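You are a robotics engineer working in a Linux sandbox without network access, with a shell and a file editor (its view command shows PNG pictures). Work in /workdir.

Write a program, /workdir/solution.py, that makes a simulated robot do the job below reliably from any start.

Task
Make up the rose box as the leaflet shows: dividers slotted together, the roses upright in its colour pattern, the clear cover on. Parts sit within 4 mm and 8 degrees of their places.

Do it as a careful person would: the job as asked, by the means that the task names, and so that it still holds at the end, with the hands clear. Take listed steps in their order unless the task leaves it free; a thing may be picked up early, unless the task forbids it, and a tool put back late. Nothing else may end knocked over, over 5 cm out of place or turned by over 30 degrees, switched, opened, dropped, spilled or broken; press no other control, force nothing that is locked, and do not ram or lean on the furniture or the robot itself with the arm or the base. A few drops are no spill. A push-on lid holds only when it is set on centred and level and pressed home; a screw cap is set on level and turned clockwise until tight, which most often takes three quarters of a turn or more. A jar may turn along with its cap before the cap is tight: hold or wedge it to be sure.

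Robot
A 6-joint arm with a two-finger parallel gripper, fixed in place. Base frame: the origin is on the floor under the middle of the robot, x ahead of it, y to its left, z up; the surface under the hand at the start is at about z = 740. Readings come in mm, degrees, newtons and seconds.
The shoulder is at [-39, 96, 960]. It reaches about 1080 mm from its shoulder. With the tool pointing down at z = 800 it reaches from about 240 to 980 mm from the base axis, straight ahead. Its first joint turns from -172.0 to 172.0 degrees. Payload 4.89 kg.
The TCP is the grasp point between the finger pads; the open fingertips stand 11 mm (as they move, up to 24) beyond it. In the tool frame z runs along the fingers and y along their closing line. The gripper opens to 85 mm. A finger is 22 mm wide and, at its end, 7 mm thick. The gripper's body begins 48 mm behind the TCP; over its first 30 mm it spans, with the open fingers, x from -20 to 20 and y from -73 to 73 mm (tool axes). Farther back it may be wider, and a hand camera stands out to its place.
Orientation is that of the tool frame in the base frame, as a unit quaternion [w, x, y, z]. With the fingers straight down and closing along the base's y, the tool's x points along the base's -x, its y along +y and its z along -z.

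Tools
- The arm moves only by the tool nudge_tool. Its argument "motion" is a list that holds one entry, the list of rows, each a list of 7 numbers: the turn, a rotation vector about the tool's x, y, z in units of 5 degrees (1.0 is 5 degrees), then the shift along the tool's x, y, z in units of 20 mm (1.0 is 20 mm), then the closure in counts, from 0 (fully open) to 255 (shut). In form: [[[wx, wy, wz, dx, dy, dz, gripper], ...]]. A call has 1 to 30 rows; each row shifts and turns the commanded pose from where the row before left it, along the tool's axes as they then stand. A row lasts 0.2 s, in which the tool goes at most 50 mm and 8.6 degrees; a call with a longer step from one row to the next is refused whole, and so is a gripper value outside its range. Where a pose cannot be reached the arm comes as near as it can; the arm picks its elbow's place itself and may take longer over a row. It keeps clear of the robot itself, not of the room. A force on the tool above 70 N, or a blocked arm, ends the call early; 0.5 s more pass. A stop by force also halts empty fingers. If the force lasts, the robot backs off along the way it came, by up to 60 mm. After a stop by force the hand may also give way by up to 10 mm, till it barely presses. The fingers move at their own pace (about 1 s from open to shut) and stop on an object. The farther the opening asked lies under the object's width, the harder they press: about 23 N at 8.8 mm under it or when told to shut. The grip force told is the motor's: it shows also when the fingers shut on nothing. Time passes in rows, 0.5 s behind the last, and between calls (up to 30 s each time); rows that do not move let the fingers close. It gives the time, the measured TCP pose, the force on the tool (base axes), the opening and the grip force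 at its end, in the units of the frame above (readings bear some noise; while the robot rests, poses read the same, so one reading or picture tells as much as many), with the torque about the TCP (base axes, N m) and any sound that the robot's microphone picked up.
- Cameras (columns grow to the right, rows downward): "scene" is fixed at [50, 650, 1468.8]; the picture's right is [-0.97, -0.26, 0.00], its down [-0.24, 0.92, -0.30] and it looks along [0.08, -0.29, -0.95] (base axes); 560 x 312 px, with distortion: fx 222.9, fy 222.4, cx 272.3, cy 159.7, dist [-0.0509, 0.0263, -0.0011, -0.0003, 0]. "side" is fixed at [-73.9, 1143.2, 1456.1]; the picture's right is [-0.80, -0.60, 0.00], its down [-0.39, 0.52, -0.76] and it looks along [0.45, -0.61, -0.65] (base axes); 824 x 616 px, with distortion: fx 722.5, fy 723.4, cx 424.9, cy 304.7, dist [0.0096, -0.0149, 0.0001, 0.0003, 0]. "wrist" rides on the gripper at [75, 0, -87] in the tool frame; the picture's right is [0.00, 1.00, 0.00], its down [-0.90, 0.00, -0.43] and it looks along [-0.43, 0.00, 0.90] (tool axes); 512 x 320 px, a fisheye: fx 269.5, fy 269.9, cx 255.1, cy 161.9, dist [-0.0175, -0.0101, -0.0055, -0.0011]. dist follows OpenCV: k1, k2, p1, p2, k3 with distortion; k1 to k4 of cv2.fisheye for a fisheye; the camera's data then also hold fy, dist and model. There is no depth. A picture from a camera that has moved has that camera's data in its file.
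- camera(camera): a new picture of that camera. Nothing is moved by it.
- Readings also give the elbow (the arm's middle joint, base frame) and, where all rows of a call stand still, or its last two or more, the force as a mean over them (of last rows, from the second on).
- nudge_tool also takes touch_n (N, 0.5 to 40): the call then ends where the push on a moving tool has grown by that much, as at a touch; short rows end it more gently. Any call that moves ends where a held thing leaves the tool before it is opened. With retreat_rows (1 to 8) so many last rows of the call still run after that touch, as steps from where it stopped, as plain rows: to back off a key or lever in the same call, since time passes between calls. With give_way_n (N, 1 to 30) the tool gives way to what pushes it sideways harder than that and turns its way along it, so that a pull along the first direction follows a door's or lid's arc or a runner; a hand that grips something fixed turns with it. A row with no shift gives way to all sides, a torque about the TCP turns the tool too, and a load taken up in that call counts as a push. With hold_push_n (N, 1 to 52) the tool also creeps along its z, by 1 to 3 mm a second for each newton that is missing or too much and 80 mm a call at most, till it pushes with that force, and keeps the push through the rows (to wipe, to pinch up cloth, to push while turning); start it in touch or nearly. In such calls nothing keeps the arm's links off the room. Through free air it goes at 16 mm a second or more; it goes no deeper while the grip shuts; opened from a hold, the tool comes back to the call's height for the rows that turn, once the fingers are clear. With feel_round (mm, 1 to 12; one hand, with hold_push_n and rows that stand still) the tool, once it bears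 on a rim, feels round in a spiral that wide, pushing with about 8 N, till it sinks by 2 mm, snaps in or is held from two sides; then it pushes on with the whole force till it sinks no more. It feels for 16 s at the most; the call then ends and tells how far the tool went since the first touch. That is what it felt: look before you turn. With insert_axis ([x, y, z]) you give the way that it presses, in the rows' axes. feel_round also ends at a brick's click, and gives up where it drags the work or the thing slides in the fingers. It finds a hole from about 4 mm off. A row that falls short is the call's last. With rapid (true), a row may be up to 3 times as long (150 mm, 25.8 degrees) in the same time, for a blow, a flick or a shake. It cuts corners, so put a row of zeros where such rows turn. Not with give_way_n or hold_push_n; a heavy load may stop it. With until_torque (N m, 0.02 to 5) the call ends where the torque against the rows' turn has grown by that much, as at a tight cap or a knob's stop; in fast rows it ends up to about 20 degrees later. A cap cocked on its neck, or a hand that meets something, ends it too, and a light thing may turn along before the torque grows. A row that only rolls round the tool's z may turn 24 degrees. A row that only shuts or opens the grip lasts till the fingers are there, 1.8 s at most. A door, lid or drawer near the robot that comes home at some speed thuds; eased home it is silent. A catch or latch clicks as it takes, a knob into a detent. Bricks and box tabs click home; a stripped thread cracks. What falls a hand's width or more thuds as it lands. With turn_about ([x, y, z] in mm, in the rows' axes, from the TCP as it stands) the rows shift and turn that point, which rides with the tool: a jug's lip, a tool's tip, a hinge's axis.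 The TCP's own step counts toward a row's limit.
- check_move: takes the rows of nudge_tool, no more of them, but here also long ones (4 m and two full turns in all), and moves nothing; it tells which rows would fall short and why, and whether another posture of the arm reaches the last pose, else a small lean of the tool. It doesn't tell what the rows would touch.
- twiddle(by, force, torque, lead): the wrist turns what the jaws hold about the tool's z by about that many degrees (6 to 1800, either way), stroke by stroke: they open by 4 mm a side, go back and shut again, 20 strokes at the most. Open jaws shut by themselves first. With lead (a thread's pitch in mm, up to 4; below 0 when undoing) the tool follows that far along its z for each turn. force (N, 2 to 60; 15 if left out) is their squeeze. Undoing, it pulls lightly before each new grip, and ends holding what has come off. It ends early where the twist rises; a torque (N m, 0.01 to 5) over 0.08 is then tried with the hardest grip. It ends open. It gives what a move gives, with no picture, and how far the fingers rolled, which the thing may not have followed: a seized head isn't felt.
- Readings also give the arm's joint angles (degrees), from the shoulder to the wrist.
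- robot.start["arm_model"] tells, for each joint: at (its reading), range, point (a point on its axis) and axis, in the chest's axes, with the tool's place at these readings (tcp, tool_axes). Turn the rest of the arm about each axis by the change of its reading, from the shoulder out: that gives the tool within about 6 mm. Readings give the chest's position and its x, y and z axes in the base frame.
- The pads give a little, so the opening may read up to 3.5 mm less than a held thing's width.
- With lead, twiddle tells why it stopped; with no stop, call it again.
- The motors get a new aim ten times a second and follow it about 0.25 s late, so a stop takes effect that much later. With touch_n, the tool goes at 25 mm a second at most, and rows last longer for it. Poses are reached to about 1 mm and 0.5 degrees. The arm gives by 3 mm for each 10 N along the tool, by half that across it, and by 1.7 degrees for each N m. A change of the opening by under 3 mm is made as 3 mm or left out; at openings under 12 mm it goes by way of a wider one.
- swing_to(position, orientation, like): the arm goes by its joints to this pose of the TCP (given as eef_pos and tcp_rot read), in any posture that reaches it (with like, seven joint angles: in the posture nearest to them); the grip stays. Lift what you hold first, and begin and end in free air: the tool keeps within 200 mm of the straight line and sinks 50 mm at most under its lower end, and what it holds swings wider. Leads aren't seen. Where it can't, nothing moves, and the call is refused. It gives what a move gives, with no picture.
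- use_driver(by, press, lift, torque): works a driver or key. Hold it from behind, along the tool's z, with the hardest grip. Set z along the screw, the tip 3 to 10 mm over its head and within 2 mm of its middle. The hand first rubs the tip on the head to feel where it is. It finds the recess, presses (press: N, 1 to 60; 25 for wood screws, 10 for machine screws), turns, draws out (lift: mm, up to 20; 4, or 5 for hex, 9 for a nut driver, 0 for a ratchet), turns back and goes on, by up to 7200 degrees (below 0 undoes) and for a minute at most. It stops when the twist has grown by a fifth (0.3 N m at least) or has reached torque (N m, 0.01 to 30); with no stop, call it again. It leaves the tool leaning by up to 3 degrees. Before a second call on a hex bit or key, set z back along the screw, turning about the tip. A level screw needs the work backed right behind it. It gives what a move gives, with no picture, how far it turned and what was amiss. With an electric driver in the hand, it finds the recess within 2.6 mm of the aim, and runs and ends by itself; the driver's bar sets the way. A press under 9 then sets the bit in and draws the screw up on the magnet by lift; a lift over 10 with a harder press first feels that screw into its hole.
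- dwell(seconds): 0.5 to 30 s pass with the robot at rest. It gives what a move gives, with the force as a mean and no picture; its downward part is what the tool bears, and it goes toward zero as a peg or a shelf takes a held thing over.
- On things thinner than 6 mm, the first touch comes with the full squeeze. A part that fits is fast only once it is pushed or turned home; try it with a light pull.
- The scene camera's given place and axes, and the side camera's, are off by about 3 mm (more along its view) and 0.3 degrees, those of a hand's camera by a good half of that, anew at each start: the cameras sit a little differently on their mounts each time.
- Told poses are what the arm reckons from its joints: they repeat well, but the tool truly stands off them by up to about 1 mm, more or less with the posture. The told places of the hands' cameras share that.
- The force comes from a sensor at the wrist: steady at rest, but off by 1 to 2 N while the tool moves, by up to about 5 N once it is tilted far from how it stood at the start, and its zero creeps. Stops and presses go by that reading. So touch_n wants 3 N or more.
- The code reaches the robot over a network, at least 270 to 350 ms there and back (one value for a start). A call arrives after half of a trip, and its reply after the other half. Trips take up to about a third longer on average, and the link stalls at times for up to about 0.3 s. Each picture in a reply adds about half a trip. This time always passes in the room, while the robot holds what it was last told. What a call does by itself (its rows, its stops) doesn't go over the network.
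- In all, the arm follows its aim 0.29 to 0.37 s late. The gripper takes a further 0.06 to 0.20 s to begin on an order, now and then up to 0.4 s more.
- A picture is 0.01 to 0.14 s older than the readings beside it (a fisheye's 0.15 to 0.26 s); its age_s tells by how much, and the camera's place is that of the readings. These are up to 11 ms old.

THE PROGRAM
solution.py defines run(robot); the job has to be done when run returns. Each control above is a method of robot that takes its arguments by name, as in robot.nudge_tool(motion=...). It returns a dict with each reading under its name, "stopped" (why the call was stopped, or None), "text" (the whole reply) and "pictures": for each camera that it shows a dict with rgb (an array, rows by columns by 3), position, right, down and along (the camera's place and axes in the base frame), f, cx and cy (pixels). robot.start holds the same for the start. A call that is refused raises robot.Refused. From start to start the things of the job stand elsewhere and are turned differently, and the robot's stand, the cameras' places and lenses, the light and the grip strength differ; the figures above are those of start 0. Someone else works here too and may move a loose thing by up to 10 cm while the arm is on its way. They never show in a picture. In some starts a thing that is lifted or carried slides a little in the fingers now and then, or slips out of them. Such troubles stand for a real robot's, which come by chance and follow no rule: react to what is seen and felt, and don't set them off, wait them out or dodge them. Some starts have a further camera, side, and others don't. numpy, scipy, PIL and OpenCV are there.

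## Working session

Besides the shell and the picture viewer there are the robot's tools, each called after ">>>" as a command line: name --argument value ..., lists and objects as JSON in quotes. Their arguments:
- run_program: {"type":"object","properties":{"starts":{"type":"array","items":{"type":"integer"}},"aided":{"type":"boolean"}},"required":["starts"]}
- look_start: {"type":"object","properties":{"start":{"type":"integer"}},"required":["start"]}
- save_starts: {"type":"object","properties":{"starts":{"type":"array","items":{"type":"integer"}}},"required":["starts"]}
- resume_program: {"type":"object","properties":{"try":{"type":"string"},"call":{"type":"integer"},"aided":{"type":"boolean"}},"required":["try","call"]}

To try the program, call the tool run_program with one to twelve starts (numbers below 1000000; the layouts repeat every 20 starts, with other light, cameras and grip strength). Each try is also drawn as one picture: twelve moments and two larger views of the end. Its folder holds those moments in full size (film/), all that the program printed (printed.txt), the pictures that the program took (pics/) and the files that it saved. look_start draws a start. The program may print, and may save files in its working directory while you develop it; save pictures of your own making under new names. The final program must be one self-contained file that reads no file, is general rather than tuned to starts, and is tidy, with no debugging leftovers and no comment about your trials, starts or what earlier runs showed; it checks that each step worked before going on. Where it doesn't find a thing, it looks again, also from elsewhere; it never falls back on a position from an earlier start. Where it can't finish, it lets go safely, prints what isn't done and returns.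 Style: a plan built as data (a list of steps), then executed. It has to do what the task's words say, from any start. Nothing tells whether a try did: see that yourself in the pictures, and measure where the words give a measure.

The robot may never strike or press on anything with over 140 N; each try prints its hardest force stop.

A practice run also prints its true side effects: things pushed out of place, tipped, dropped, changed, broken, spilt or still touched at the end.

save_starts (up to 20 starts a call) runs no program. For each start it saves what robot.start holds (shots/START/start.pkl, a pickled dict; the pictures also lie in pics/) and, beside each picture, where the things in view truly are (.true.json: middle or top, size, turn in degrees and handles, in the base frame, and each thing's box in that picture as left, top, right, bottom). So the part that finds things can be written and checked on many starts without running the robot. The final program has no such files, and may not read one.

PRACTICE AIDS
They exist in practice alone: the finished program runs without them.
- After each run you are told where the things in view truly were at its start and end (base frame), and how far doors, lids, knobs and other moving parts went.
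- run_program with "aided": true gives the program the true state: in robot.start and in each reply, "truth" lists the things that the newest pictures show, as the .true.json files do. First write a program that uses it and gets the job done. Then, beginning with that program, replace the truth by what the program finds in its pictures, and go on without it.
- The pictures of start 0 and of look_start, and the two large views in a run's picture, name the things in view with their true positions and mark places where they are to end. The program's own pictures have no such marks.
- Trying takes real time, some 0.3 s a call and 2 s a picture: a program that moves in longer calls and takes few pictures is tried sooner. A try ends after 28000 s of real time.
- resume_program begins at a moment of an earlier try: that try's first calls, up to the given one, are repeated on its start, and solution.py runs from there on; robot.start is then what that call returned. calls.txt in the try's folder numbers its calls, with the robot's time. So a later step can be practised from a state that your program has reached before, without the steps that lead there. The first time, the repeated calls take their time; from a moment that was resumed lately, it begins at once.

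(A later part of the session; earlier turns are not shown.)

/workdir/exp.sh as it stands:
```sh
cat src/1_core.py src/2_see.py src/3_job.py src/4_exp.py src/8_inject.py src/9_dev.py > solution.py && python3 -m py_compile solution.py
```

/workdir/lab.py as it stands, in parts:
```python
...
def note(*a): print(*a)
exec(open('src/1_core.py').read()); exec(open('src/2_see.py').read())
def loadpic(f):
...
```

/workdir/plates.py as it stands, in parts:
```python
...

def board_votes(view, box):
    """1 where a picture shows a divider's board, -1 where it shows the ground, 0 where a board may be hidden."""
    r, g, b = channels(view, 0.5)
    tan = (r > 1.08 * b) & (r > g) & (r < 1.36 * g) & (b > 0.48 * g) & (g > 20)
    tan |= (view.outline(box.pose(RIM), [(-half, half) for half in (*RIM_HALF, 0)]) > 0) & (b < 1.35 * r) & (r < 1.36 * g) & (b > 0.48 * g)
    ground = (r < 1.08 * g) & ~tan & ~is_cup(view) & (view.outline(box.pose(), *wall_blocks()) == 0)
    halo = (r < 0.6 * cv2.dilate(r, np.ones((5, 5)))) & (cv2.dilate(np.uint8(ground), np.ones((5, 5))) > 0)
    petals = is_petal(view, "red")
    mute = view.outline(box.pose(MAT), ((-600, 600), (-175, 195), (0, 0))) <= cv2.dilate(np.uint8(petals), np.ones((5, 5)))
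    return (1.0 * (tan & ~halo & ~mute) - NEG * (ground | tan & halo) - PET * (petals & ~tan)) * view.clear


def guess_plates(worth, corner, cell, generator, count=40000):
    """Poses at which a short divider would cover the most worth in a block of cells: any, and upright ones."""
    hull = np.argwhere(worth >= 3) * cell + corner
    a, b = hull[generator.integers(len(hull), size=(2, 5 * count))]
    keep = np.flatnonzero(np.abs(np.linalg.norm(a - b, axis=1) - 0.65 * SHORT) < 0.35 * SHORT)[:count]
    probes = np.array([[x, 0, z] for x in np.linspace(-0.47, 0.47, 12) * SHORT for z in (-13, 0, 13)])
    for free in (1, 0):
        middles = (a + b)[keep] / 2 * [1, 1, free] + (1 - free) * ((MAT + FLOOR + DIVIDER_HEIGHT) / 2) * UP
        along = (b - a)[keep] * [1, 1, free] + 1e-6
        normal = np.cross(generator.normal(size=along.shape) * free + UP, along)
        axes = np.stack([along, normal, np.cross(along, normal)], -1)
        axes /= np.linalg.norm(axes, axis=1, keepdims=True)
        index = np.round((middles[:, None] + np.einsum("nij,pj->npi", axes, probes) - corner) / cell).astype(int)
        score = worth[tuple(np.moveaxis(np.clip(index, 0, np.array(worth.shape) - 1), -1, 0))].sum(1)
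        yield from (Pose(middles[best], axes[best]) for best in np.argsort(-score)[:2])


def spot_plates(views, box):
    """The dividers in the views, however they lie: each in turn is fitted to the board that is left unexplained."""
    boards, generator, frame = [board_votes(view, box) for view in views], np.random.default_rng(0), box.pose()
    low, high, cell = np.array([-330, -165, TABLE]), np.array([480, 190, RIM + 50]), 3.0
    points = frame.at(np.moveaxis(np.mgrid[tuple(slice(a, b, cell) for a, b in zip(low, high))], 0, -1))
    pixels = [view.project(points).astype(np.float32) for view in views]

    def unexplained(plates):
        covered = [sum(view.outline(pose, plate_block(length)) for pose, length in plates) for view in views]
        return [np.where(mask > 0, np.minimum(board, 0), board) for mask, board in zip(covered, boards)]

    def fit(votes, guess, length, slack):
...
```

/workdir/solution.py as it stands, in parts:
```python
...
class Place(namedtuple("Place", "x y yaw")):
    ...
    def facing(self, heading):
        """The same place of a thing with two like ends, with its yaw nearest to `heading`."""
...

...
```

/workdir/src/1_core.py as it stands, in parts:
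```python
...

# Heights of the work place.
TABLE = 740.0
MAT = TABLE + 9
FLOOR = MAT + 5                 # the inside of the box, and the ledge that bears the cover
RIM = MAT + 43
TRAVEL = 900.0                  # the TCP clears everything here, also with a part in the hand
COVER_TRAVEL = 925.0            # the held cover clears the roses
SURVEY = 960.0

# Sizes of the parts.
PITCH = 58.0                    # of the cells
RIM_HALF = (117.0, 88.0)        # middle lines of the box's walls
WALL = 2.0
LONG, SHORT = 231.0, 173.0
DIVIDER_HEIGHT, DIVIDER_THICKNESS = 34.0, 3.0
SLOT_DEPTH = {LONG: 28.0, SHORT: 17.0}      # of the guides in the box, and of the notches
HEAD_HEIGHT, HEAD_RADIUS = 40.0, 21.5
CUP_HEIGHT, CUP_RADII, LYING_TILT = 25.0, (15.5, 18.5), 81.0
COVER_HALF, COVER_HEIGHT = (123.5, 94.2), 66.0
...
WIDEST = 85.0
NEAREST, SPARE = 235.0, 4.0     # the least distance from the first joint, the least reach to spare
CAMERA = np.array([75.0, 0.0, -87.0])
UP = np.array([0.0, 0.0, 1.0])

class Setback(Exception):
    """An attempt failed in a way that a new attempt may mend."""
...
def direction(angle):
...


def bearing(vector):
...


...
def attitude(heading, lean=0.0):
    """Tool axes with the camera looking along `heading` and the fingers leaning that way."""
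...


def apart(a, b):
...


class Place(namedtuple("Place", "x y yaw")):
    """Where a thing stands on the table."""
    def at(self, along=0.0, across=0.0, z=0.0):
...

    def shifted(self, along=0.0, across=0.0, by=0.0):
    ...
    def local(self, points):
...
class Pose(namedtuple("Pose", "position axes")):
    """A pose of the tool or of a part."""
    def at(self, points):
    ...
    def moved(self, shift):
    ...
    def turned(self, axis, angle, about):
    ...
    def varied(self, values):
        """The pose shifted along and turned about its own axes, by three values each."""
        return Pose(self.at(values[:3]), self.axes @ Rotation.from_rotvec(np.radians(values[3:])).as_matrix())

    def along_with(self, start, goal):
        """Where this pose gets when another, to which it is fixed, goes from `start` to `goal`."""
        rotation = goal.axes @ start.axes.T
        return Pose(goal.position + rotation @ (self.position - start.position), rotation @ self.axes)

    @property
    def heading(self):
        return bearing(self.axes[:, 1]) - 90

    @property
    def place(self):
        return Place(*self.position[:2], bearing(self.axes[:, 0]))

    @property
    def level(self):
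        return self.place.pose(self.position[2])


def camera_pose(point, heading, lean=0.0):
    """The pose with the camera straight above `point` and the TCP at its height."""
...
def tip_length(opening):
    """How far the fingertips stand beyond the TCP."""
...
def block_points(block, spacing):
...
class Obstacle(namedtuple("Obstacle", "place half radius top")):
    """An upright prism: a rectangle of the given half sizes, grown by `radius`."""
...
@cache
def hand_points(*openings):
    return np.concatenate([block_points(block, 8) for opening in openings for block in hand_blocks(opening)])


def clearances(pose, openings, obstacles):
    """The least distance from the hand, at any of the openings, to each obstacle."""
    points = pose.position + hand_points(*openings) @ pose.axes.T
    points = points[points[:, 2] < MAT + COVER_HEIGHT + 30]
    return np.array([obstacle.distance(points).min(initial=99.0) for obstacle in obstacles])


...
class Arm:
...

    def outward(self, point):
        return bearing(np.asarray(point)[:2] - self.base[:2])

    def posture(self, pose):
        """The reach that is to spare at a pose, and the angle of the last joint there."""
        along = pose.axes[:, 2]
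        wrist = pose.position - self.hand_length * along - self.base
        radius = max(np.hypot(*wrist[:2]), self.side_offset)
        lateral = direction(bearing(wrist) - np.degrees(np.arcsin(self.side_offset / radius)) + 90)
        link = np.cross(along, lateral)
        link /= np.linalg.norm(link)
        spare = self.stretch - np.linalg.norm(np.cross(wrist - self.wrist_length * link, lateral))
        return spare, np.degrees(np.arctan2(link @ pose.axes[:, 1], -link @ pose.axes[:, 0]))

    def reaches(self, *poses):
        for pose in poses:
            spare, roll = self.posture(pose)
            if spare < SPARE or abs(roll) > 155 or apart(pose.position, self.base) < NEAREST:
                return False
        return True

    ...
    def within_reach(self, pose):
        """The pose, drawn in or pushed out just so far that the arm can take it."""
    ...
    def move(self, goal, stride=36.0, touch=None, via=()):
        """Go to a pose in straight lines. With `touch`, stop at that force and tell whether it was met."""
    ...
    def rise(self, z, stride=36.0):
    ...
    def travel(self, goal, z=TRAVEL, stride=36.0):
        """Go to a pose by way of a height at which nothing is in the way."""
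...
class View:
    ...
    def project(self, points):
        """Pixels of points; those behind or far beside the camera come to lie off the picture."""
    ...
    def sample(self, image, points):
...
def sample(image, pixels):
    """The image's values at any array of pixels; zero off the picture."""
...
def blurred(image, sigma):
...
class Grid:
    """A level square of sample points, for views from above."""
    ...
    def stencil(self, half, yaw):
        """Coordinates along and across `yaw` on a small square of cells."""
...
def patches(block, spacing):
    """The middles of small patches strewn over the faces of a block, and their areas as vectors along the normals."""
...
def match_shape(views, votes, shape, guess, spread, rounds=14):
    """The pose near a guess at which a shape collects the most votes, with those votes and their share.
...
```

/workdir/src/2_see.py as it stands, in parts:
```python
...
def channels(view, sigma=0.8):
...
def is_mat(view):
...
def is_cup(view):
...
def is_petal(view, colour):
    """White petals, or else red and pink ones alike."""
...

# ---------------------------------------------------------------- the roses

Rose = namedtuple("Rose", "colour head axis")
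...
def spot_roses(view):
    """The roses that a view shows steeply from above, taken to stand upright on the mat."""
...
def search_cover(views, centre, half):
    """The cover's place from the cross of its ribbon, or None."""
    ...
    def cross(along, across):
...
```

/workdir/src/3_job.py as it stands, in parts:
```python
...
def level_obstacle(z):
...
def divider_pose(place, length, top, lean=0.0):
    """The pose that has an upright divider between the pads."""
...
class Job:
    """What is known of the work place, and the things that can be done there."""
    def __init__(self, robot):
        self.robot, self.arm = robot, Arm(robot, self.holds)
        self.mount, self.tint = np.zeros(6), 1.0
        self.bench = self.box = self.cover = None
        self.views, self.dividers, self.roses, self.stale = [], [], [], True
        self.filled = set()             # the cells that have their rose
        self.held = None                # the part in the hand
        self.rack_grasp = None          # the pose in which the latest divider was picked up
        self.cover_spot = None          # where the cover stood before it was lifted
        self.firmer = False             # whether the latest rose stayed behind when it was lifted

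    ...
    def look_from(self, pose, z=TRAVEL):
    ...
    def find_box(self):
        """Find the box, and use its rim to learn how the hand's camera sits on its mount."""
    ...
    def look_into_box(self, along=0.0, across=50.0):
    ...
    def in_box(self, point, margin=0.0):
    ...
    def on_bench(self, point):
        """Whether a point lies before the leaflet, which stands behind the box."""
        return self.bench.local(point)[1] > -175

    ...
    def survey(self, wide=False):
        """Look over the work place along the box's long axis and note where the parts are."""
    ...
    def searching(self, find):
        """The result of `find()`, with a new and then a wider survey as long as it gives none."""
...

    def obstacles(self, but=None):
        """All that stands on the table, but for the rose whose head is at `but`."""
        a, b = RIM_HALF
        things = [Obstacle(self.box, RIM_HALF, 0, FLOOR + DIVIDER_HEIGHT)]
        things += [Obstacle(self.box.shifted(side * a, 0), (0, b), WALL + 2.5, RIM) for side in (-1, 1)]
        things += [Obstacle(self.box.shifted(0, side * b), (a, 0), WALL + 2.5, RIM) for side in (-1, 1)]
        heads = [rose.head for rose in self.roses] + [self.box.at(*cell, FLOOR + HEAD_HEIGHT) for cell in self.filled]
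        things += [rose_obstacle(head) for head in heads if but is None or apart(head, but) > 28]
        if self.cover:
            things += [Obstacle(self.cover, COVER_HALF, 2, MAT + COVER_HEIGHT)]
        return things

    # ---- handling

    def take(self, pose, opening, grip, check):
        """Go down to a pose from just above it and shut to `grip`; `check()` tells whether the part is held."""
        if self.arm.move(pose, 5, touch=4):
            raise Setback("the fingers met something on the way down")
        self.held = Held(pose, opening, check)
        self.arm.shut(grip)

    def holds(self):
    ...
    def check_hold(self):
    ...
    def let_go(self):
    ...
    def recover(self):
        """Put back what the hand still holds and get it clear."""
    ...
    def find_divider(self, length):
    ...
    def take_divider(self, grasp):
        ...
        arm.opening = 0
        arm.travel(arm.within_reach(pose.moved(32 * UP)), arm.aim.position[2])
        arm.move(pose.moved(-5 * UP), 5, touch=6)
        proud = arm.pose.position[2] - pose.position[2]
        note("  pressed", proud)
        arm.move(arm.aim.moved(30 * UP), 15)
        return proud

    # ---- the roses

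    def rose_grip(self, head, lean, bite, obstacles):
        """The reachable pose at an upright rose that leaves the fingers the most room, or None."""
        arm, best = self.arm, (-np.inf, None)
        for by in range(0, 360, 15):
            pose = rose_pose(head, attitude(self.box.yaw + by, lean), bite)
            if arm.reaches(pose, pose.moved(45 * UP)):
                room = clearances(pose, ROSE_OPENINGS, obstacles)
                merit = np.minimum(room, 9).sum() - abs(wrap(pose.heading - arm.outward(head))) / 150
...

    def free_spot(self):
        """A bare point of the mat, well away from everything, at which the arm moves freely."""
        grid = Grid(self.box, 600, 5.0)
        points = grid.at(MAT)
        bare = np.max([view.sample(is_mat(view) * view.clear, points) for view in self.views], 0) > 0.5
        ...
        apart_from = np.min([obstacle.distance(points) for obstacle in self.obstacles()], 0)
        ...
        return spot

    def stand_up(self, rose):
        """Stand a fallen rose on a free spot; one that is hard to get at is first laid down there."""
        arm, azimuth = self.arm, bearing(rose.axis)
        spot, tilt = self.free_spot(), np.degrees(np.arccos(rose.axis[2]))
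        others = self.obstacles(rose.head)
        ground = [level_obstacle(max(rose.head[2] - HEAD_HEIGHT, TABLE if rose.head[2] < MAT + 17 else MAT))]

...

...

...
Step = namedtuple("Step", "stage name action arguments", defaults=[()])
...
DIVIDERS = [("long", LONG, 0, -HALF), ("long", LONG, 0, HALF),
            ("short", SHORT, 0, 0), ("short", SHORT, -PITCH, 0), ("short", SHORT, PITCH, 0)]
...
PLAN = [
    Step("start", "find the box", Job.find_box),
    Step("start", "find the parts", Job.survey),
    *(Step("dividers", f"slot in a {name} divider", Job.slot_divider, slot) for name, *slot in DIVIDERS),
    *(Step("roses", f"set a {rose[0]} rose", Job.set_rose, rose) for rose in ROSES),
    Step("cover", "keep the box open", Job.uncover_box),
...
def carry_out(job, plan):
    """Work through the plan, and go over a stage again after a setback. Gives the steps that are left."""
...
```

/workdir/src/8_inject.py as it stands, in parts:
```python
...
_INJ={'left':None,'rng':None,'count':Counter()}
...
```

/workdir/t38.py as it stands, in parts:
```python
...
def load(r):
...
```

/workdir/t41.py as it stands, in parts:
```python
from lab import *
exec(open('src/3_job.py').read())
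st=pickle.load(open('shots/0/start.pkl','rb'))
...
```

```bash
cd /workdir && python3 - <<'E'
s=open('src/1_core.py').read()
s=s.replace('''NEAREST, SPARE = 235.0, 4.0     # the least distance from the first joint, the least reach to spare
''','''NEAREST, SPARE = 235.0, 4.0     # the least distance from the first joint, the least reach to spare
LOWEST_WRIST = 865.0
''')
s=s.replace('''        """The reach that is to spare at a pose, and the angle of the last joint there."""''','''        """The reach that is to spare at a pose, the angle of the last joint, and the height of the wrist."""''')
s=s.replace('''        spare = self.stretch - np.linalg.norm(np.cross(wrist - self.wrist_length * link, lateral))
        return spare, np.degrees(np.arctan2(link @ pose.axes[:, 1], -link @ pose.axes[:, 0]))
''','''        wrist -= self.wrist_length * link
        return (self.stretch - np.linalg.norm(np.cross(wrist, lateral)),
                np.degrees(np.arctan2(link @ pose.axes[:, 1], -link @ pose.axes[:, 0])), wrist[2] + self.base[2])
''')
s=s.replace('''            spare, roll = self.posture(pose)
            if spare < SPARE or abs(roll) > 155 or apart(pose.position, self.base) < NEAREST:''','''            spare, roll, height = self.posture(pose)
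            if spare < SPARE or abs(roll) > 155 or height < LOWEST_WRIST or apart(pose.position, self.base) < NEAREST:''')
s=s.replace('''SLOT_DEPTH = {LONG: 28.0, SHORT: 17.0}      # of the guides in the box, and of the notches
''','''SLOT_DEPTH = {LONG: 28.0, SHORT: 17.0}      # of the guides in the box, and of the notches
NOTCHES = {LONG: ((-PITCH, 0, PITCH), 1), SHORT: ((-PITCH / 2, PITCH / 2), -1)}     # along it; up or down
''')
s=s.replace('''@cache
def hand_points(''','''class Plate(namedtuple("Plate", "pose length")):
    """A divider in any pose, whose x runs along it and whose z points to its top edge."""

    @property
    def half(self):
        return np.array([self.length, DIVIDER_THICKNESS, DIVIDER_HEIGHT]) / 2

    @property
    def block(self):
        return [(-half, half) for half in self.half]

    def distance(self, points):
        outside = np.abs((points - self.pose.position) @ self.pose.axes) - self.half
        return np.linalg.norm(np.maximum(outside, 0), axis=-1)

    def turned_over(self):
        return self._replace(pose=self.pose.varied([0, 0, 0, 180, 0, 0]))


@cache
def hand_points(''')
s=s.replace('''    points = points[points[:, 2] < MAT + COVER_HEIGHT + 30]
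''','''    points = points[points[:, 2] < LOWEST_WRIST]
''')
open('src/1_core.py','w').write(s)

s=open('src/2_see.py').read()
new='''def board_votes(view, box):
    """Above 0 where a picture shows a divider's board, below 0 where it shows the ground, 0 where it can't tell."""
    r, g, b = channels(view, 0.5)
    (u, v), height = np.add(RIM_HALF, WALL / 2), (FLOOR, RIM)
    walls = view.outline(box.pose(), *[((-u, u), sorted((s * v, s * (v - WALL))), height) for s in (-1, 1)],
                         *[(sorted((s * u, s * (u - WALL))), (-v, v), height) for s in (-1, 1)])
    inside = view.outline(box.pose(RIM), ((-u, u), (-v, v), (0, 0))) > 0
    tan = np.where(inside, b < 1.35 * r, (r > 1.08 * b) & (r > g) & (g > 20)) & (r < 1.36 * g) & (b > 0.48 * g)
    ground, petals = (r < 1.08 * g) & ~tan & ~is_cup(view) & (walls == 0), is_petal(view, "red")
    beside_ground, beside_petals = (cv2.dilate(np.uint8(mask), np.ones((5, 5))) > 0 for mask in (ground, petals))
    fringe = tan & beside_ground & (r < 0.6 * cv2.dilate(r, np.ones((5, 5))))
    on_table = view.outline(box.pose(MAT), ((-600, 600), (BACK, FRONT), (0, 0)))
    return (on_table * (tan & ~fringe & ~beside_petals) - 2 * (ground | fringe) - 0.2 * (petals & ~tan)) * view.clear


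def guess_plates(worth, corner, cell, generator, count=40000):
    """The poses at which a short divider covers the most worth in a block of cells: any, then upright ones."""
    hull = np.argwhere(worth >= 3) * cell + corner
    a, b = hull[generator.integers(len(hull), size=(2, 5 * count))]
    keep = np.flatnonzero(np.abs(np.linalg.norm(a - b, axis=1) - 0.65 * SHORT) < 0.35 * SHORT)[:count]
    probes = np.array([[x, 0, z] for x in np.linspace(-0.47, 0.47, 12) * SHORT for z in (-13, 0, 13)])
    for free in (1, 0):
        middles = (a + b)[keep] / 2 * [1, 1, free] + (1 - free) * (MAT + FLOOR + DIVIDER_HEIGHT) / 2 * UP
        along = (b - a)[keep] * [1, 1, free] + 1e-6
        normal = np.cross(generator.normal(size=along.shape) * free + UP, along)
        axes = np.stack([along, normal, np.cross(along, normal)], -1)
        axes /= np.linalg.norm(axes, axis=1, keepdims=True)
        cells = np.round((middles[:, None] + np.einsum("nij,pj->npi", axes, probes) - corner) / cell).astype(int)
        score = worth[tuple(np.moveaxis(np.clip(cells, 0, np.array(worth.shape) - 1), -1, 0))].sum(1)
        yield from (Pose(middles[best], axes[best]) for best in np.argsort(-score)[:2])


def spot_plates(views, box, generator):
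    """The dividers in the views, however they lie: each in turn is fitted to the board that is left unexplained."""
    boards, frame = [board_votes(view, box) for view in views], box.pose()
    low, high, cell = np.array([-400, BACK, TABLE]), np.array([480, FRONT, RIM + 50]), 3.0
    points = frame.at(np.moveaxis(np.mgrid[tuple(slice(a, b, cell) for a, b in zip(low, high))], 0, -1))
    pixels = [np.float32(view.project(points)) for view in views]

    def unexplained(plates):
        return [np.where(sum(view.outline(plate.pose, plate.block) for plate in plates), np.minimum(board, 0), board)
                for view, board in zip(views, boards)]

    def fit(votes, guess, slack):
        pose, total, share = match_shape(views, [blurred(vote, 0.7) for vote in votes], patches(guess.block, 9),
                                         guess.pose, [slack, 2, 3, 12, 2, 1.5])
        return total, share, guess._replace(pose=pose)

    plates, left = [], [LONG] * 2 + [SHORT] * 3
    while left:
        votes = unexplained(plates)
        found = np.array([sample(cv2.dilate(vote, np.ones((3, 3))), at) for vote, at in zip(votes, pixels)])
        against, backing = np.sum(found < -1, 0), np.sum(found > 0.3, 0)
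        worth = np.where(against > 0, -np.minimum(against, 3), np.minimum(backing, 5))
        if np.sum(worth >= 3) < 100:
            break
        *_, best = max((fit(votes, Plate(Pose(frame.at(guess.position), frame.axes @ guess.axes), SHORT), 8)
                        for guess in guess_plates(worth, low, cell, generator)), key=lambda match: match[0] * abs(match[1]))
        _, share, plate = max((fit(votes, best._replace(length=length), 20) for length in set(left)), key=lambda match: match[0])
        if share < 0.3:
            break
        plates.append(plate)
        left.remove(plate.length)
    for index in [*range(len(plates))] * 2:
        *_, plates[index] = fit(unexplained(plates[:index] + plates[index + 1:]), plates[index], 3)
    return [right_way_up(views, plate) for plate in plates]


def right_way_up(views, plate):
    """The plate with its z to the edge that belongs on top, which the notches tell where it lies rather flat."""
    places, side = NOTCHES[plate.length]
    steps = np.arange(-9, 9.5)

    def evidence(candidate):
        if abs(candidate.pose.axes[2, 2]) > 0.75:
            return candidate.pose.axes[2, 2]
        points = candidate.pose.at([[[x + step, 0, side * z] for x in places for z in (6, 9, 12)] for step in steps])
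        profile = 0.0
        for view in views:
            sight = view.position - plate.pose.position
            shown = (view.sample(view.clear, points) > 0.9).all(0)
            light = np.log(view.sample(view.rgb[..., 0], points) + 10)
            profile += (light * shown).sum(1) * (sight @ plate.pose.axes[:, 1] / (sight @ sight)) ** 2
        note("   notch", 1e4 * np.max(np.minimum(profile[:-10], profile[10:]) - profile[5:-5]))
        return np.max(np.minimum(profile[:-10], profile[10:]) - profile[5:-5])

    return max(plate, plate.turned_over(), key=evidence)


# ---------------------------------------------------------------- the roses
'''
s=s.replace('# ---------------------------------------------------------------- the roses\n',new)
open('src/2_see.py','w').write(s)
s=open('src/1_core.py').read()
s=s.replace('''SURVEY = 960.0
''','''SURVEY = 960.0
BACK, FRONT = -175.0, 195.0     # the work place across the box, from the leaflet to the table's edge
''').replace('# Heights of the work place.','# The work place.')
open('src/1_core.py','w').write(s)

s=open('src/3_job.py').read()
s=s.replace("return self.bench.local(point)[1] > -175","return self.bench.local(point)[1] > BACK")
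s=s.replace('''        """All that stands on the table, but for the rose whose head is at `but`."""
        a, b = RIM_HALF
        things = [Obstacle(self.box, RIM_HALF, 0, FLOOR + DIVIDER_HEIGHT)]
''','''        """All that stands on the table, but for the rose whose head is at `but`; the box is full up to `level`."""
        a, b = RIM_HALF
        things = [Obstacle(self.box, RIM_HALF, 0, level), Obstacle(self.bench.shifted(0, BACK - 100), (1e3, 90), 0, 1e4)]
''').replace("def obstacles(self, but=None):","def obstacles(self, but=None, level=FLOOR + DIVIDER_HEIGHT):")
# free spot
a=s.index('    def free_spot(self):'); b=s.index('    def stand_up(self, rose):')
s=s[:a]+s[b:]
s=s.replace('''    # ---- handling
''','''    def free_place(self, length, obstacles):
        """A bare stretch of the mat, well away from everything, at which the arm moves freely."""
        grid = Grid(self.box, 600, 5.0)
        points = grid.at(MAT)
        bare = np.max([view.sample(is_mat(view) * view.clear, points) for view in self.views], 0) > 0.5
        room = grid.cell * cv2.distanceTransform(cv2.morphologyEx(np.uint8(bare), cv2.MORPH_CLOSE, np.ones((3, 3))), cv2.DIST_L2, 3)
        room = np.minimum(2 * room, np.min([obstacle.distance(points) for obstacle in obstacles], 0))
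        strain = 0.2 * np.maximum(np.abs(np.linalg.norm(grid.xy - self.arm.base[:2], axis=-1) - 620) - 100, 0)
        options = []
        for yaw in self.box.yaw + np.arange(0, 180, 15):
            along, across = grid.stencil(length / 2 + 5, yaw)
            least = cv2.erode(room, np.uint8((np.abs(along) < length / 2 + 3) & (np.abs(across) < 3)))
            merit = np.minimum(least, 70) + 3 * np.minimum(least, 25) - strain
            options.append((merit.max(), Place(*grid.xy.reshape(-1, 2)[merit.argmax()], yaw)))
        note("  free", max(options))
        return max(options)[1]

    # ---- handling
''')
s=s.replace('''        spot, tilt = self.free_spot(), np.degrees(np.arccos(rose.axis[2]))
        others = self.obstacles(rose.head)
''','''        others, tilt = self.obstacles(rose.head), np.degrees(np.arccos(rose.axis[2]))
        spot = self.free_place(0, self.obstacles()).at(z=MAT)
''')
s=s.replace('''    # ---- the roses
''','''    # ---- fallen dividers

    def right_dividers(self):
        """After a setback, stand any divider that has fallen upright on the mat."""
        for _ in range(6):
            if not self.stale:
                return
            self.survey()
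            poses = [camera_pose(self.box.at(along, across, TRAVEL) - back * direction(self.box.yaw + by), self.box.yaw + by)
                     for along in (300, 150, 0) for by, across, back in ((0, -50, 80), (-90, 60, 0), (90, -130, 0), (180, -50, 80))]
            views = self.views + [self.look_from(pose) for pose in poses if self.arm.reaches(self.arm.within_reach(pose))]
            plates = spot_plates(views, self.box, self.generator)
            fallen = [plate for plate in plates if not self.stands_well(plate)]
            note("plates", [(p.length, self.box.local(p.pose.position), p.pose.position[2], p.pose.axes[2]) for p in fallen], len(plates))
            if fallen:
                plate = max(fallen, key=lambda plate: plate.pose.position[2])
                self.roses = [rose for rose in self.roses if rose.colour != "white" or all(
                    other.distance(np.array([*rose.head[:2], other.pose.position[2]])) > 15 for other in plates)]
                obstacles = self.obstacles(level=FLOOR) + [other for other in plates if other is not plate]
                if not any(action(plate, obstacles) for action in (self.stand_divider, self.lay_on_corner, self.shove_divider)):
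                    raise Setback("the fallen divider can't be got at")
                self.stale = True

    def stands_well(self, plate):
        position, axes = plate.pose
        foot = position[2] - DIVIDER_HEIGHT / 2
        if abs(axes[2, 0]) > 0.04 or axes[2, 2] < 0.95:
            return False
        if not self.in_box(position, 20):
            return abs(foot - MAT) < 5
        return abs(foot - FLOOR) < 5 and any(length == plate.length and apart(position, self.box.at(*slot)) < 9
                                             for _, length, *slot in DIVIDERS)

    def best_grasp(self, options, obstacles):
        """Of the options (cost, pose, opening, ...), one that costs little and leaves the hand room, or None."""
        best = (np.inf, None)
        for cost, pose, opening, *rest in sorted(options, key=lambda option: option[0]):
            before = pose.moved(-30 * pose.axes[:, 2])
            if cost < best[0] and pose.axes[2, 2] < -0.45 and self.arm.reaches(pose, before, pose.moved(40 * UP)):
                room = clearances(pose, (opening,), obstacles).min()
                cost += 4 * max(8 - room, 0) + self.generator.uniform(0, 4)
                if room > 2.5 and cost < best[0] and clearances(before, (opening,), obstacles).min() > 2.5:
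                    best = cost, (pose, opening, *rest)
        return best[1]

    def grasp_by_faces(self, plate, obstacles):
        """A pose over a plate's top edge, the opening for it, and the pose to which the shutting fingers tip the plate."""
        options, end = [], plate.length / 2 - 10
        for tip in range(0, 41, 10):
            tipped = max((plate.pose.turned(plate.pose.axes[:, 0], angle, plate.pose.at([0, 0, -DIVIDER_HEIGHT / 2]))
                          for angle in (tip, -tip)), key=lambda pose: pose.axes[2, 2])
            opening, bite = 18 + 2 * DIVIDER_HEIGHT * np.sin(np.radians(tip)), 13 + tip / 5
            for along in np.linspace(-end, end, 21):
                for heading, lean in ((heading, lean) for heading in (0, 180) for lean in (-15, 0, 15, 30)):
                    axes = tipped.axes @ attitude(heading, lean)
                    pose = Pose(tipped.at([along, 0, DIVIDER_HEIGHT / 2 - bite]) - axes[:, 2] * tip_length(DIVIDER_THICKNESS), axes)
                    slant = np.degrees(np.arccos(np.clip(-axes[2, 2], -1, 1)))
                    options.append((0.5 * slant + 0.6 * tip + 0.3 * abs(lean) + abs(along) / 8, pose, opening, tipped))
        return self.best_grasp(options, obstacles + [level_obstacle(MAT)])

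    def stand_divider(self, plate, obstacles):
        """Take a plate by its faces and stand it on the mat. Tells whether there was a way to."""
        arm, way = self.arm, self.grasp_by_faces(plate, obstacles)
        if not way:
            return False
        grasp, opening, tipped = way
        place, along = self.free_place(plate.length, obstacles + self.obstacles()), (grasp.position - tipped.position) @ tipped.axes[:, 0]
        goals = [grasp.along_with(tipped, place.shifted(by=by).pose(MAT + DIVIDER_HEIGHT / 2).varied([0, 0, 0, 0, -along / 40, 0]))
                 for by in (0, 180)]
        goal = arm.within_reach(max(goals, key=lambda goal: (arm.reaches(goal), -abs(arm.posture(goal)[1]))))
        note("  stand", along, opening, np.degrees(np.arccos(-grasp.axes[2, 2])), place)
        arm.opening = opening
        arm.travel(grasp.moved(-30 * grasp.axes[:, 2]))
        self.take(grasp, 20, 0, lambda: 1.2 < arm.width < 5)
        self.check_hold()
        arm.move(arm.within_reach(arm.aim.moved(40 * UP)), 8)
        arm.travel(arm.within_reach(goal.moved(25 * UP)), COVER_TRAVEL, 25)
        arm.move(goal.moved(-14 * UP), 3, touch=7)
        self.let_go()
        return True

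    def lay_on_corner(self, plate, obstacles):
        """Take a flat plate by its edges and lay it over a corner of the box, where its faces can be gripped."""
        arm, opening = self.arm, DIVIDER_HEIGHT + 12
        face = plate.pose.varied([0, 0, 0, -90 * np.sign(plate.pose.axes[2, 1]), 0, 0])
        options = []
        for along in np.linspace(-0.4, 0.4, 17) * plate.length:
            for heading, lean in ((heading, lean) for heading in (0, 180) for lean in (0, 12, 24)):
                axes = face.axes @ attitude(heading, lean)
                pose = Pose(face.at([along, 0, -3]) - axes[:, 2] * tip_length(DIVIDER_HEIGHT), axes)
                options.append((lean + abs(along) / 4 + abs(arm.posture(pose)[1]) / 30, pose, opening))
        way = self.best_grasp(options, [obstacle for obstacle in obstacles if obstacle != Obstacle(self.box, RIM_HALF, 0, FLOOR)])
        if not way:
            return False
        grasp, goals = way[0], []
        for a, b in ((1, 1), (-1, 1), (1, -1), (-1, -1)):
            corner = self.box.shifted(a * RIM_HALF[0], b * RIM_HALF[1], bearing([a, b])).shifted(-26)
            normal, outward = np.sign(plate.pose.axes[2, 1]) * UP, direction(corner.yaw)
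            laid = Plate(Pose(corner.at(z=RIM + 1.5), np.stack([np.cross(normal, outward), normal, outward], 1)), plate.length)
            goal, onward = grasp.along_with(plate.pose, laid.pose), self.grasp_by_faces(laid, obstacles)
            outline = laid.pose.moved(4 * UP).at(block_points(laid.block, 8))
            if onward and arm.reaches(goal, goal.moved(30 * UP)) and min(thing.distance(outline).min() for thing in obstacles) > 2:
                goals.append((onward[0].axes[2, 2], a, b, goal))
        note("  corners", [goal[:3] for goal in goals])
        if not goals:
            return False
        goal = min(goals)[-1]
        arm.opening = opening
        arm.travel(grasp.moved(-30 * grasp.axes[:, 2]))
        if arm.move(grasp, 2.5, touch=3):
            grasp = arm.pose.moved(1.2 * UP)
        self.take(grasp, opening, DIVIDER_HEIGHT - 3, lambda: abs(arm.width - DIVIDER_HEIGHT) < 2 and arm.squeeze > 8)
        self.check_hold()
        arm.move(arm.within_reach(arm.aim.moved(40 * UP)), 8)
        arm.travel(goal.moved(20 * UP), TRAVEL, 25)
        arm.move(goal.moved(-2 * UP), 2.5, touch=3)
        self.let_go()
        return True

    def shove_divider(self, plate, obstacles):
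        """Shove a plate that can't be gripped along its length, so that one of its ends comes free."""
        arm, options = self.arm, []
        for way in (sign * plate.pose.axes[:, 0] for sign in (1, -1)):
            tip = plate.pose.position - way * (plate.length / 2 + 18) - 5 * UP
            ahead = plate.pose.position + way * (plate.length / 2 + np.arange(0, 40, 4)[:, None]) + 3 * UP
            blocked = min(obstacle.distance(ahead).min() for obstacle in obstacles) < 2
            for heading, lean in ((bearing(way) + by, lean) for by in (0, 180) for lean in (0, 20)):
                axes = attitude(heading, lean)
                pose = Pose(np.array([*tip[:2], max(tip[2], MAT + 1) + lean / 6]) - axes[:, 2] * tip_length(0), axes)
                goal = pose.moved(44 * direction(bearing(way)))
                if arm.reaches(goal) and not blocked:
                    options.append((lean + abs(arm.posture(pose)[1]) / 30, pose, 0, goal))
        way = self.best_grasp(options, obstacles)
        if not way:
            return False
        pose, arm.opening, goal = way
        note("  shove", pose.position, goal.position)
        arm.travel(pose.moved(30 * UP))
        if arm.move(pose, 3, touch=3):
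            arm.move(arm.pose.moved(UP))
        arm.move(arm.aim.along_with(pose, goal), 4, touch=8)
        arm.move(arm.aim.moved((pose.position - goal.position) / 10))
        arm.rise(TRAVEL, 20)
        return True

    # ---- the roses
''')
s=s.replace('''        self.mount, self.tint = np.zeros(6), 1.0
''','''        self.mount, self.tint, self.generator = np.zeros(6), 1.0, np.random.default_rng(0)
''')
s=s.replace('''    *(Step("dividers", f"slot in''','''    Step("dividers", "stand fallen dividers up", Job.right_dividers),
    *(Step("dividers", f"slot in''')
open('src/3_job.py','w').write(s)
s=open('src/1_core.py').read()
s=s.replace('''    def outward(self, point):''','''    @property
    def squeeze(self):
        return self.reading["finger_force"]

    def outward(self, point):''')
open('src/1_core.py','w').write(s)
E
cat > t42.py <<'E'
from lab import *
import re,time
exec(open('src/3_job.py').read())
st=pickle.load(open('shots/0/start.pkl','rb'))
def mk(r):
    vs=views(r); txt=open(f'runs/{r}/dev.txt').read()
    box=Place(*map(float,re.findall(r'box P\((.*?)\)',txt)[-1].split(',')))
    k=int(re.findall(r'#(\d+) picture wrist\nsurvey',txt)[-1])
    use=[v for v in vs if v.log['n']>k]; sv=[v for v in vs if v.log['n']<=k][-5:]
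    class R: start=st; Refused=Exception
    j=Job(R); j.box=j.bench=box; j.views=sv
    seen=[(apart(rose.head,view.position),rose) for view in sv for rose in spot_roses(view) if j.on_bench(rose.head)]
    for _,rose in sorted(seen,key=lambda e:e[0]):
        if all(apart(rose.head,o.head)>32 for o in j.roses): j.roses.append(rose)
    j.cover=search_cover(sv,box,650)
    return j,use,sv,vs[-1].log['truth']
if __name__=='__main__':
  for r in sys.argv[1:]:
    j,use,sv,T=mk(r); t0=time.time()
    P=spot_plates(sv+use,j.box,j.generator); t1=time.time()
    F=[p for p in P if not j.stands_well(p)]
    print(r,len(P),'fallen',len(F),'%.0fs'%(t1-t0))
    for p in F:
        t=min((t for t in T if 'divider' in t['name']),key=lambda t:np.linalg.norm(p.pose.position-t['centre']))
        print('  ',p.length,t['name'][:5],(p.pose.position-t['centre']),p.pose.axes[2],t['tilt'])
        j.roses=[rose for rose in j.roses if rose.colour!='white' or all(o.distance(np.array([*rose.head[:2],o.pose.position[2]]))>15 for o in P)]
        ob=j.obstacles(level=FLOOR)+[o for o in P if o is not p]
        w=j.grasp_by_faces(p,ob)
        if w: print('   along %.0f open %.0f slant %.0f room %.1f'%((w[0].position-w[2].position)@w[2].axes[:,0],w[1],np.degrees(np.arccos(-w[0].axes[2,2])),clearances(w[0],(w[1],),ob).min()),'%.0fs'%(time.time()-t1))
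        else: print('   no face grasp')
        pl=j.free_place(LONG,ob+j.obstacles()); print('   ',j.box.local(pl.at()),pl.yaw-j.box.yaw)
E
(python3 t42.py 022_start10{2,3,4,5,6} > /tmp/a.txt 2>&1 &  python3 t42.py 022_start1{07,08,09,10,15} > /tmp/b.txt 2>&1; wait); cat /tmp/a.txt /tmp/b.txt | sed 's/np.float64//g; s/, Place.*//' | cut -c1-130
```

```text
   notch 5.415874240020544
   notch -0.006951890741640869
022_start102 5 fallen 2 87s
   231.0 long  [ 0.04 -0.26  0.34] [0.  0.8 0.6] 53
   along 112 open 30 slant 45 room 9.3 1s
  free ((103.64999961853027)
    [-155. -135.] 0.0
   173.0 short [ 0.3  -0.53  5.14] [-0.01 -0.01  1.  ] 5
   no face grasp
  free ((103.64999961853027)
    [-155. -135.] 0.0
022_start103 5 fallen 1 79s
   231.0 long  [-0.16 -0.61  0.17] [-0.2   0.    0.98] 11
   along -11 open 18 slant 11 room 8.2 0s
  free ((112.86722582890941)
    [-110.14  159.9 ] 0.0
022_start104 5 fallen 1 77s
   231.0 long  [ 0.87 -0.8  -0.28] [-0.28 -0.01  0.96] 17
   along -17 open 18 slant 1 room 13.7 0s
  free ((120.35696826497679)
    [-274.62 -120.86] 0.0
022_start105 5 fallen 1 79s
   173.0 short [0.57 0.1  0.07] [-0.17 -0.01  0.99] 10
   along -8 open 18 slant 10 room 14.3 0s
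  free ((65.06880524530021)
    [-145.13   69.72] 89.99999999999999
   notch 0.03162815163683212
   notch 2.692786466094053
022_start106 5 fallen 2 70s
   231.0 long  [-1.02  0.44 -2.65] [-0.01  0.89  0.47] 53
   along -105 open 62 slant 22 room 5.4 1s
  free ((85.94219674170492)
    [-259.85  170.23] 0.0
   173.0 short [ -17.96 -400.96    4.97] [0.03 0.02 1.  ] 0
   along -0 open 18 slant 2 room 3.6 1s
  free ((85.94219674170492)
    [-259.85  170.23] 0.0
022_start107 5 fallen 1 86s
   231.0 long  [ 0.22 -2.65 -0.05] [ 0.16 -0.    0.99] 10
   along 0 open 18 slant 9 room 31.1 0s
  free ((103.64999961853027)
    [-125.09 -134.91] 0.0
022_start108 5 fallen 1 81s
   231.0 long  [-0.64 -1.31  0.48] [0.18 0.01 0.98] 11
   along -11 open 18 slant 10 room 28.8 0s
  free ((103.64999961853027)
    [ -40.07 -129.98] 0.0
022_start109 5 fallen 1 77s
   231.0 long  [ 0.38 -2.14  0.13] [0.17 0.   0.99] 10
   along 0 open 18 slant 10 room 31.3 0s
  free ((123.41623715108823)
    [-175.01    4.54] 90.0
022_start110 5 fallen 1 80s
   231.0 long  [-2.42  1.69  0.78] [-0.07  0.1   0.99] 7
   along -0 open 18 slant 7 room 5.5 0s
  free ((105.01175507037158)
    [-108.87  124.39] 0.0
   notch 6.323526328199918
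   notch -0.018932840201665337
022_start115 5 fallen 1 75s
   173.0 short [ 0.71  0.56 -0.35] [ 0.37 -0.82  0.44] 65
   along -17 open 62 slant 22 room 8.5 0s
  free ((111.1387165416854)
    [-170.09  164.91] 0.0
```

```bash
cd /workdir && python3 - <<'E'
s=open('src/3_job.py').read()
a=s.index('            poses = [camera_pose(self.box.at(along, across, TRAVEL)'); b=s.index('    def stands_well')
s=s[:a]+'''            views = [self.look_from(camera_pose(self.box.at(along, across, TRAVEL) - back * direction(self.box.yaw + by), self.box.yaw + by))
                     for by, across, back in ((0, -50, 80), (-90, 60, 0), (180, -50, 80), (90, -130, 0))
                     for along in (300, 150, 0, -150)[::-1 if by % 180 else 1]]
            plates = spot_plates(views, self.box, self.generator)
            fallen = sorted((plate for plate in plates if not self.stands_well(plate)), key=lambda plate: plate.pose.axes[2, 2])
            note("plates", [(p.length, self.box.local(p.pose.position), p.pose.position[2], p.pose.axes[2]) for p in fallen], len(plates))
            self.roses = [rose for rose in self.roses if rose.colour != "white" or all(
                plate.distance(np.array([*rose.head[:2], plate.pose.position[2]])) > 15 for plate in plates)]
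            if fallen and not any(action(plate, self.obstacles(level=FLOOR) + [other for other in plates if other is not plate])
                                  for plate in fallen for action in (self.stand_divider, self.lay_on_corner, self.shove_divider)):
                raise Setback("the fallen divider can't be got at")
            self.stale = bool(fallen)

'''+s[b:]
s=s.replace("return abs(foot - MAT) < 5","return abs(foot - MAT) < 7").replace("return abs(foot - FLOOR) < 5 and","return abs(foot - FLOOR) < 7 and")
s=s.replace('''        options = []
        for yaw in self.box.yaw + np.arange(0, 180, 15):''','''        strain += 0.2 * np.maximum(np.abs(self.box.local(points)[..., 0] - 100) - 280, 0)
        options = []
        for yaw in self.box.yaw + np.arange(0, 180, 15):''')
s=s.replace("self.best_grasp(options, [obstacle for obstacle in obstacles if obstacle != Obstacle(self.box, RIM_HALF, 0, FLOOR)])","self.best_grasp(options, obstacles[1:])")
open('src/3_job.py','w').write(s)
s=open('src/2_see.py').read()
s=s.replace('''        _, share, plate = max((fit(votes, best._replace(length=length), 20) for length in set(left)), key=lambda match: match[0])
        if share < 0.3:''','''        total, share, plate = max((fit(votes, best._replace(length=length), 20) for length in set(left)), key=lambda match: match[0])
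        note("   plate", total, share, plate.length, box.local(plate.pose.position), plate.pose.position[2])
        if share < 0.3 or total < 1200:''')
open('src/2_see.py','w').write(s)
E
cat > src/4_exp.py <<'E'
INJECT={}; SEED=1
SCEN={0:'mat',1:'mat',2:'box',3:'lean',4:'leanshort',5:'blocks',6:'mat',7:'box2',8:'roses',9:'leanshort'}
LAY={}
def run(robot):
    job=Job(robot); arm=job.arm; rng=_INJ['rng']
    job.find_box(); job.survey()
    kind=KINDS[int(rng.integers(len(KINDS)))]
    length=LONG if kind in('lean','box') or kind=='mat' and rng.random()<0.5 else SHORT
    if kind=='box2':
        for step in PLAN[3:5]: step.action(job,*step.arguments)
    place=job.searching(lambda: job.find_divider(length))
    v=job.box.local(place.at())[1]; want=-119 if length==LONG else -15
    shift=(want-v)*direction(job.box.yaw+90); place=Place(place.x+shift[0],place.y+shift[1],place.yaw)
    top=MAT+DIVIDER_HEIGHT
    job.take_divider(divider_pose(place,length,top)); g=arm.pose
    arm.move(arm.aim.moved(40*UP),10)
    ax=direction(job.box.yaw); p0=place.pose(MAT+17)
    if kind in('lean','leanshort'):
        sg=1 if length==LONG else -1
        goal=p0.moved(16*UP).turned(ax,-sg*25,place.at(z=MAT+16)).moved(-sg*4*direction(job.box.yaw+90))
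    elif kind=='blocks':
        goal=p0.moved(30*UP).turned(ax,-35,place.at(z=MAT+30)).moved(-105*direction(job.box.yaw+90))
    else:
        to={'mat':job.box.shifted(-100,-128,rng.uniform(-5,5)),'box':job.box.shifted(rng.uniform(-15,15),rng.uniform(-30,30),rng.uniform(-15,15)),
            'box2':job.box.shifted(rng.uniform(-40,40),0,rng.uniform(30,90)),'roses':job.box.shifted(280,100,rng.uniform(-40,40))}[kind].facing(place.yaw)
        goal=to.pose(850).turned(direction(to.yaw),rng.choice([-35,35]),to.at(z=850))
    note('SCENARIO',kind,length)
    arm.travel(arm.within_reach(g.along_with(p0,goal)),arm.aim.position[2] if kind[:4]=='lean' else TRAVEL,20)
    job.held=job.held._replace(opening=30); job.let_go(); job.recover()
    left=carry_out(job,PLAN[2:4]+PLAN[4:8]*(FULL or length==SHORT))
    note('LEFT',len(left)); job.look_into_box()
KINDS=['mat','mat','box','lean','leanshort','blocks','box2','roses']; FULL=1
E
sh exp.sh; grep -n "PLAN = " -A8 solution.py | cut -c1-100
```

```text
1828:PLAN = [
1829-    Step("start", "find the box", Job.find_box),
1830-    Step("start", "find the parts", Job.survey),
1831-    Step("dividers", "stand fallen dividers up", Job.right_dividers),
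1832-    *(Step("dividers", f"slot in a {name} divider", Job.slot_divider, slot) for name, *slot in 
1833-    *(Step("roses", f"set a {rose[0]} rose", Job.set_rose, rose) for rose in ROSES),
1834-    Step("cover", "keep the box open", Job.uncover_box),
1835-    *(Step("cover", f"check a {rose[0]} rose", Job.set_rose, rose) for rose in ROSES),
1836-    Step("cover", "put the cover on", Job.put_cover_on),
```

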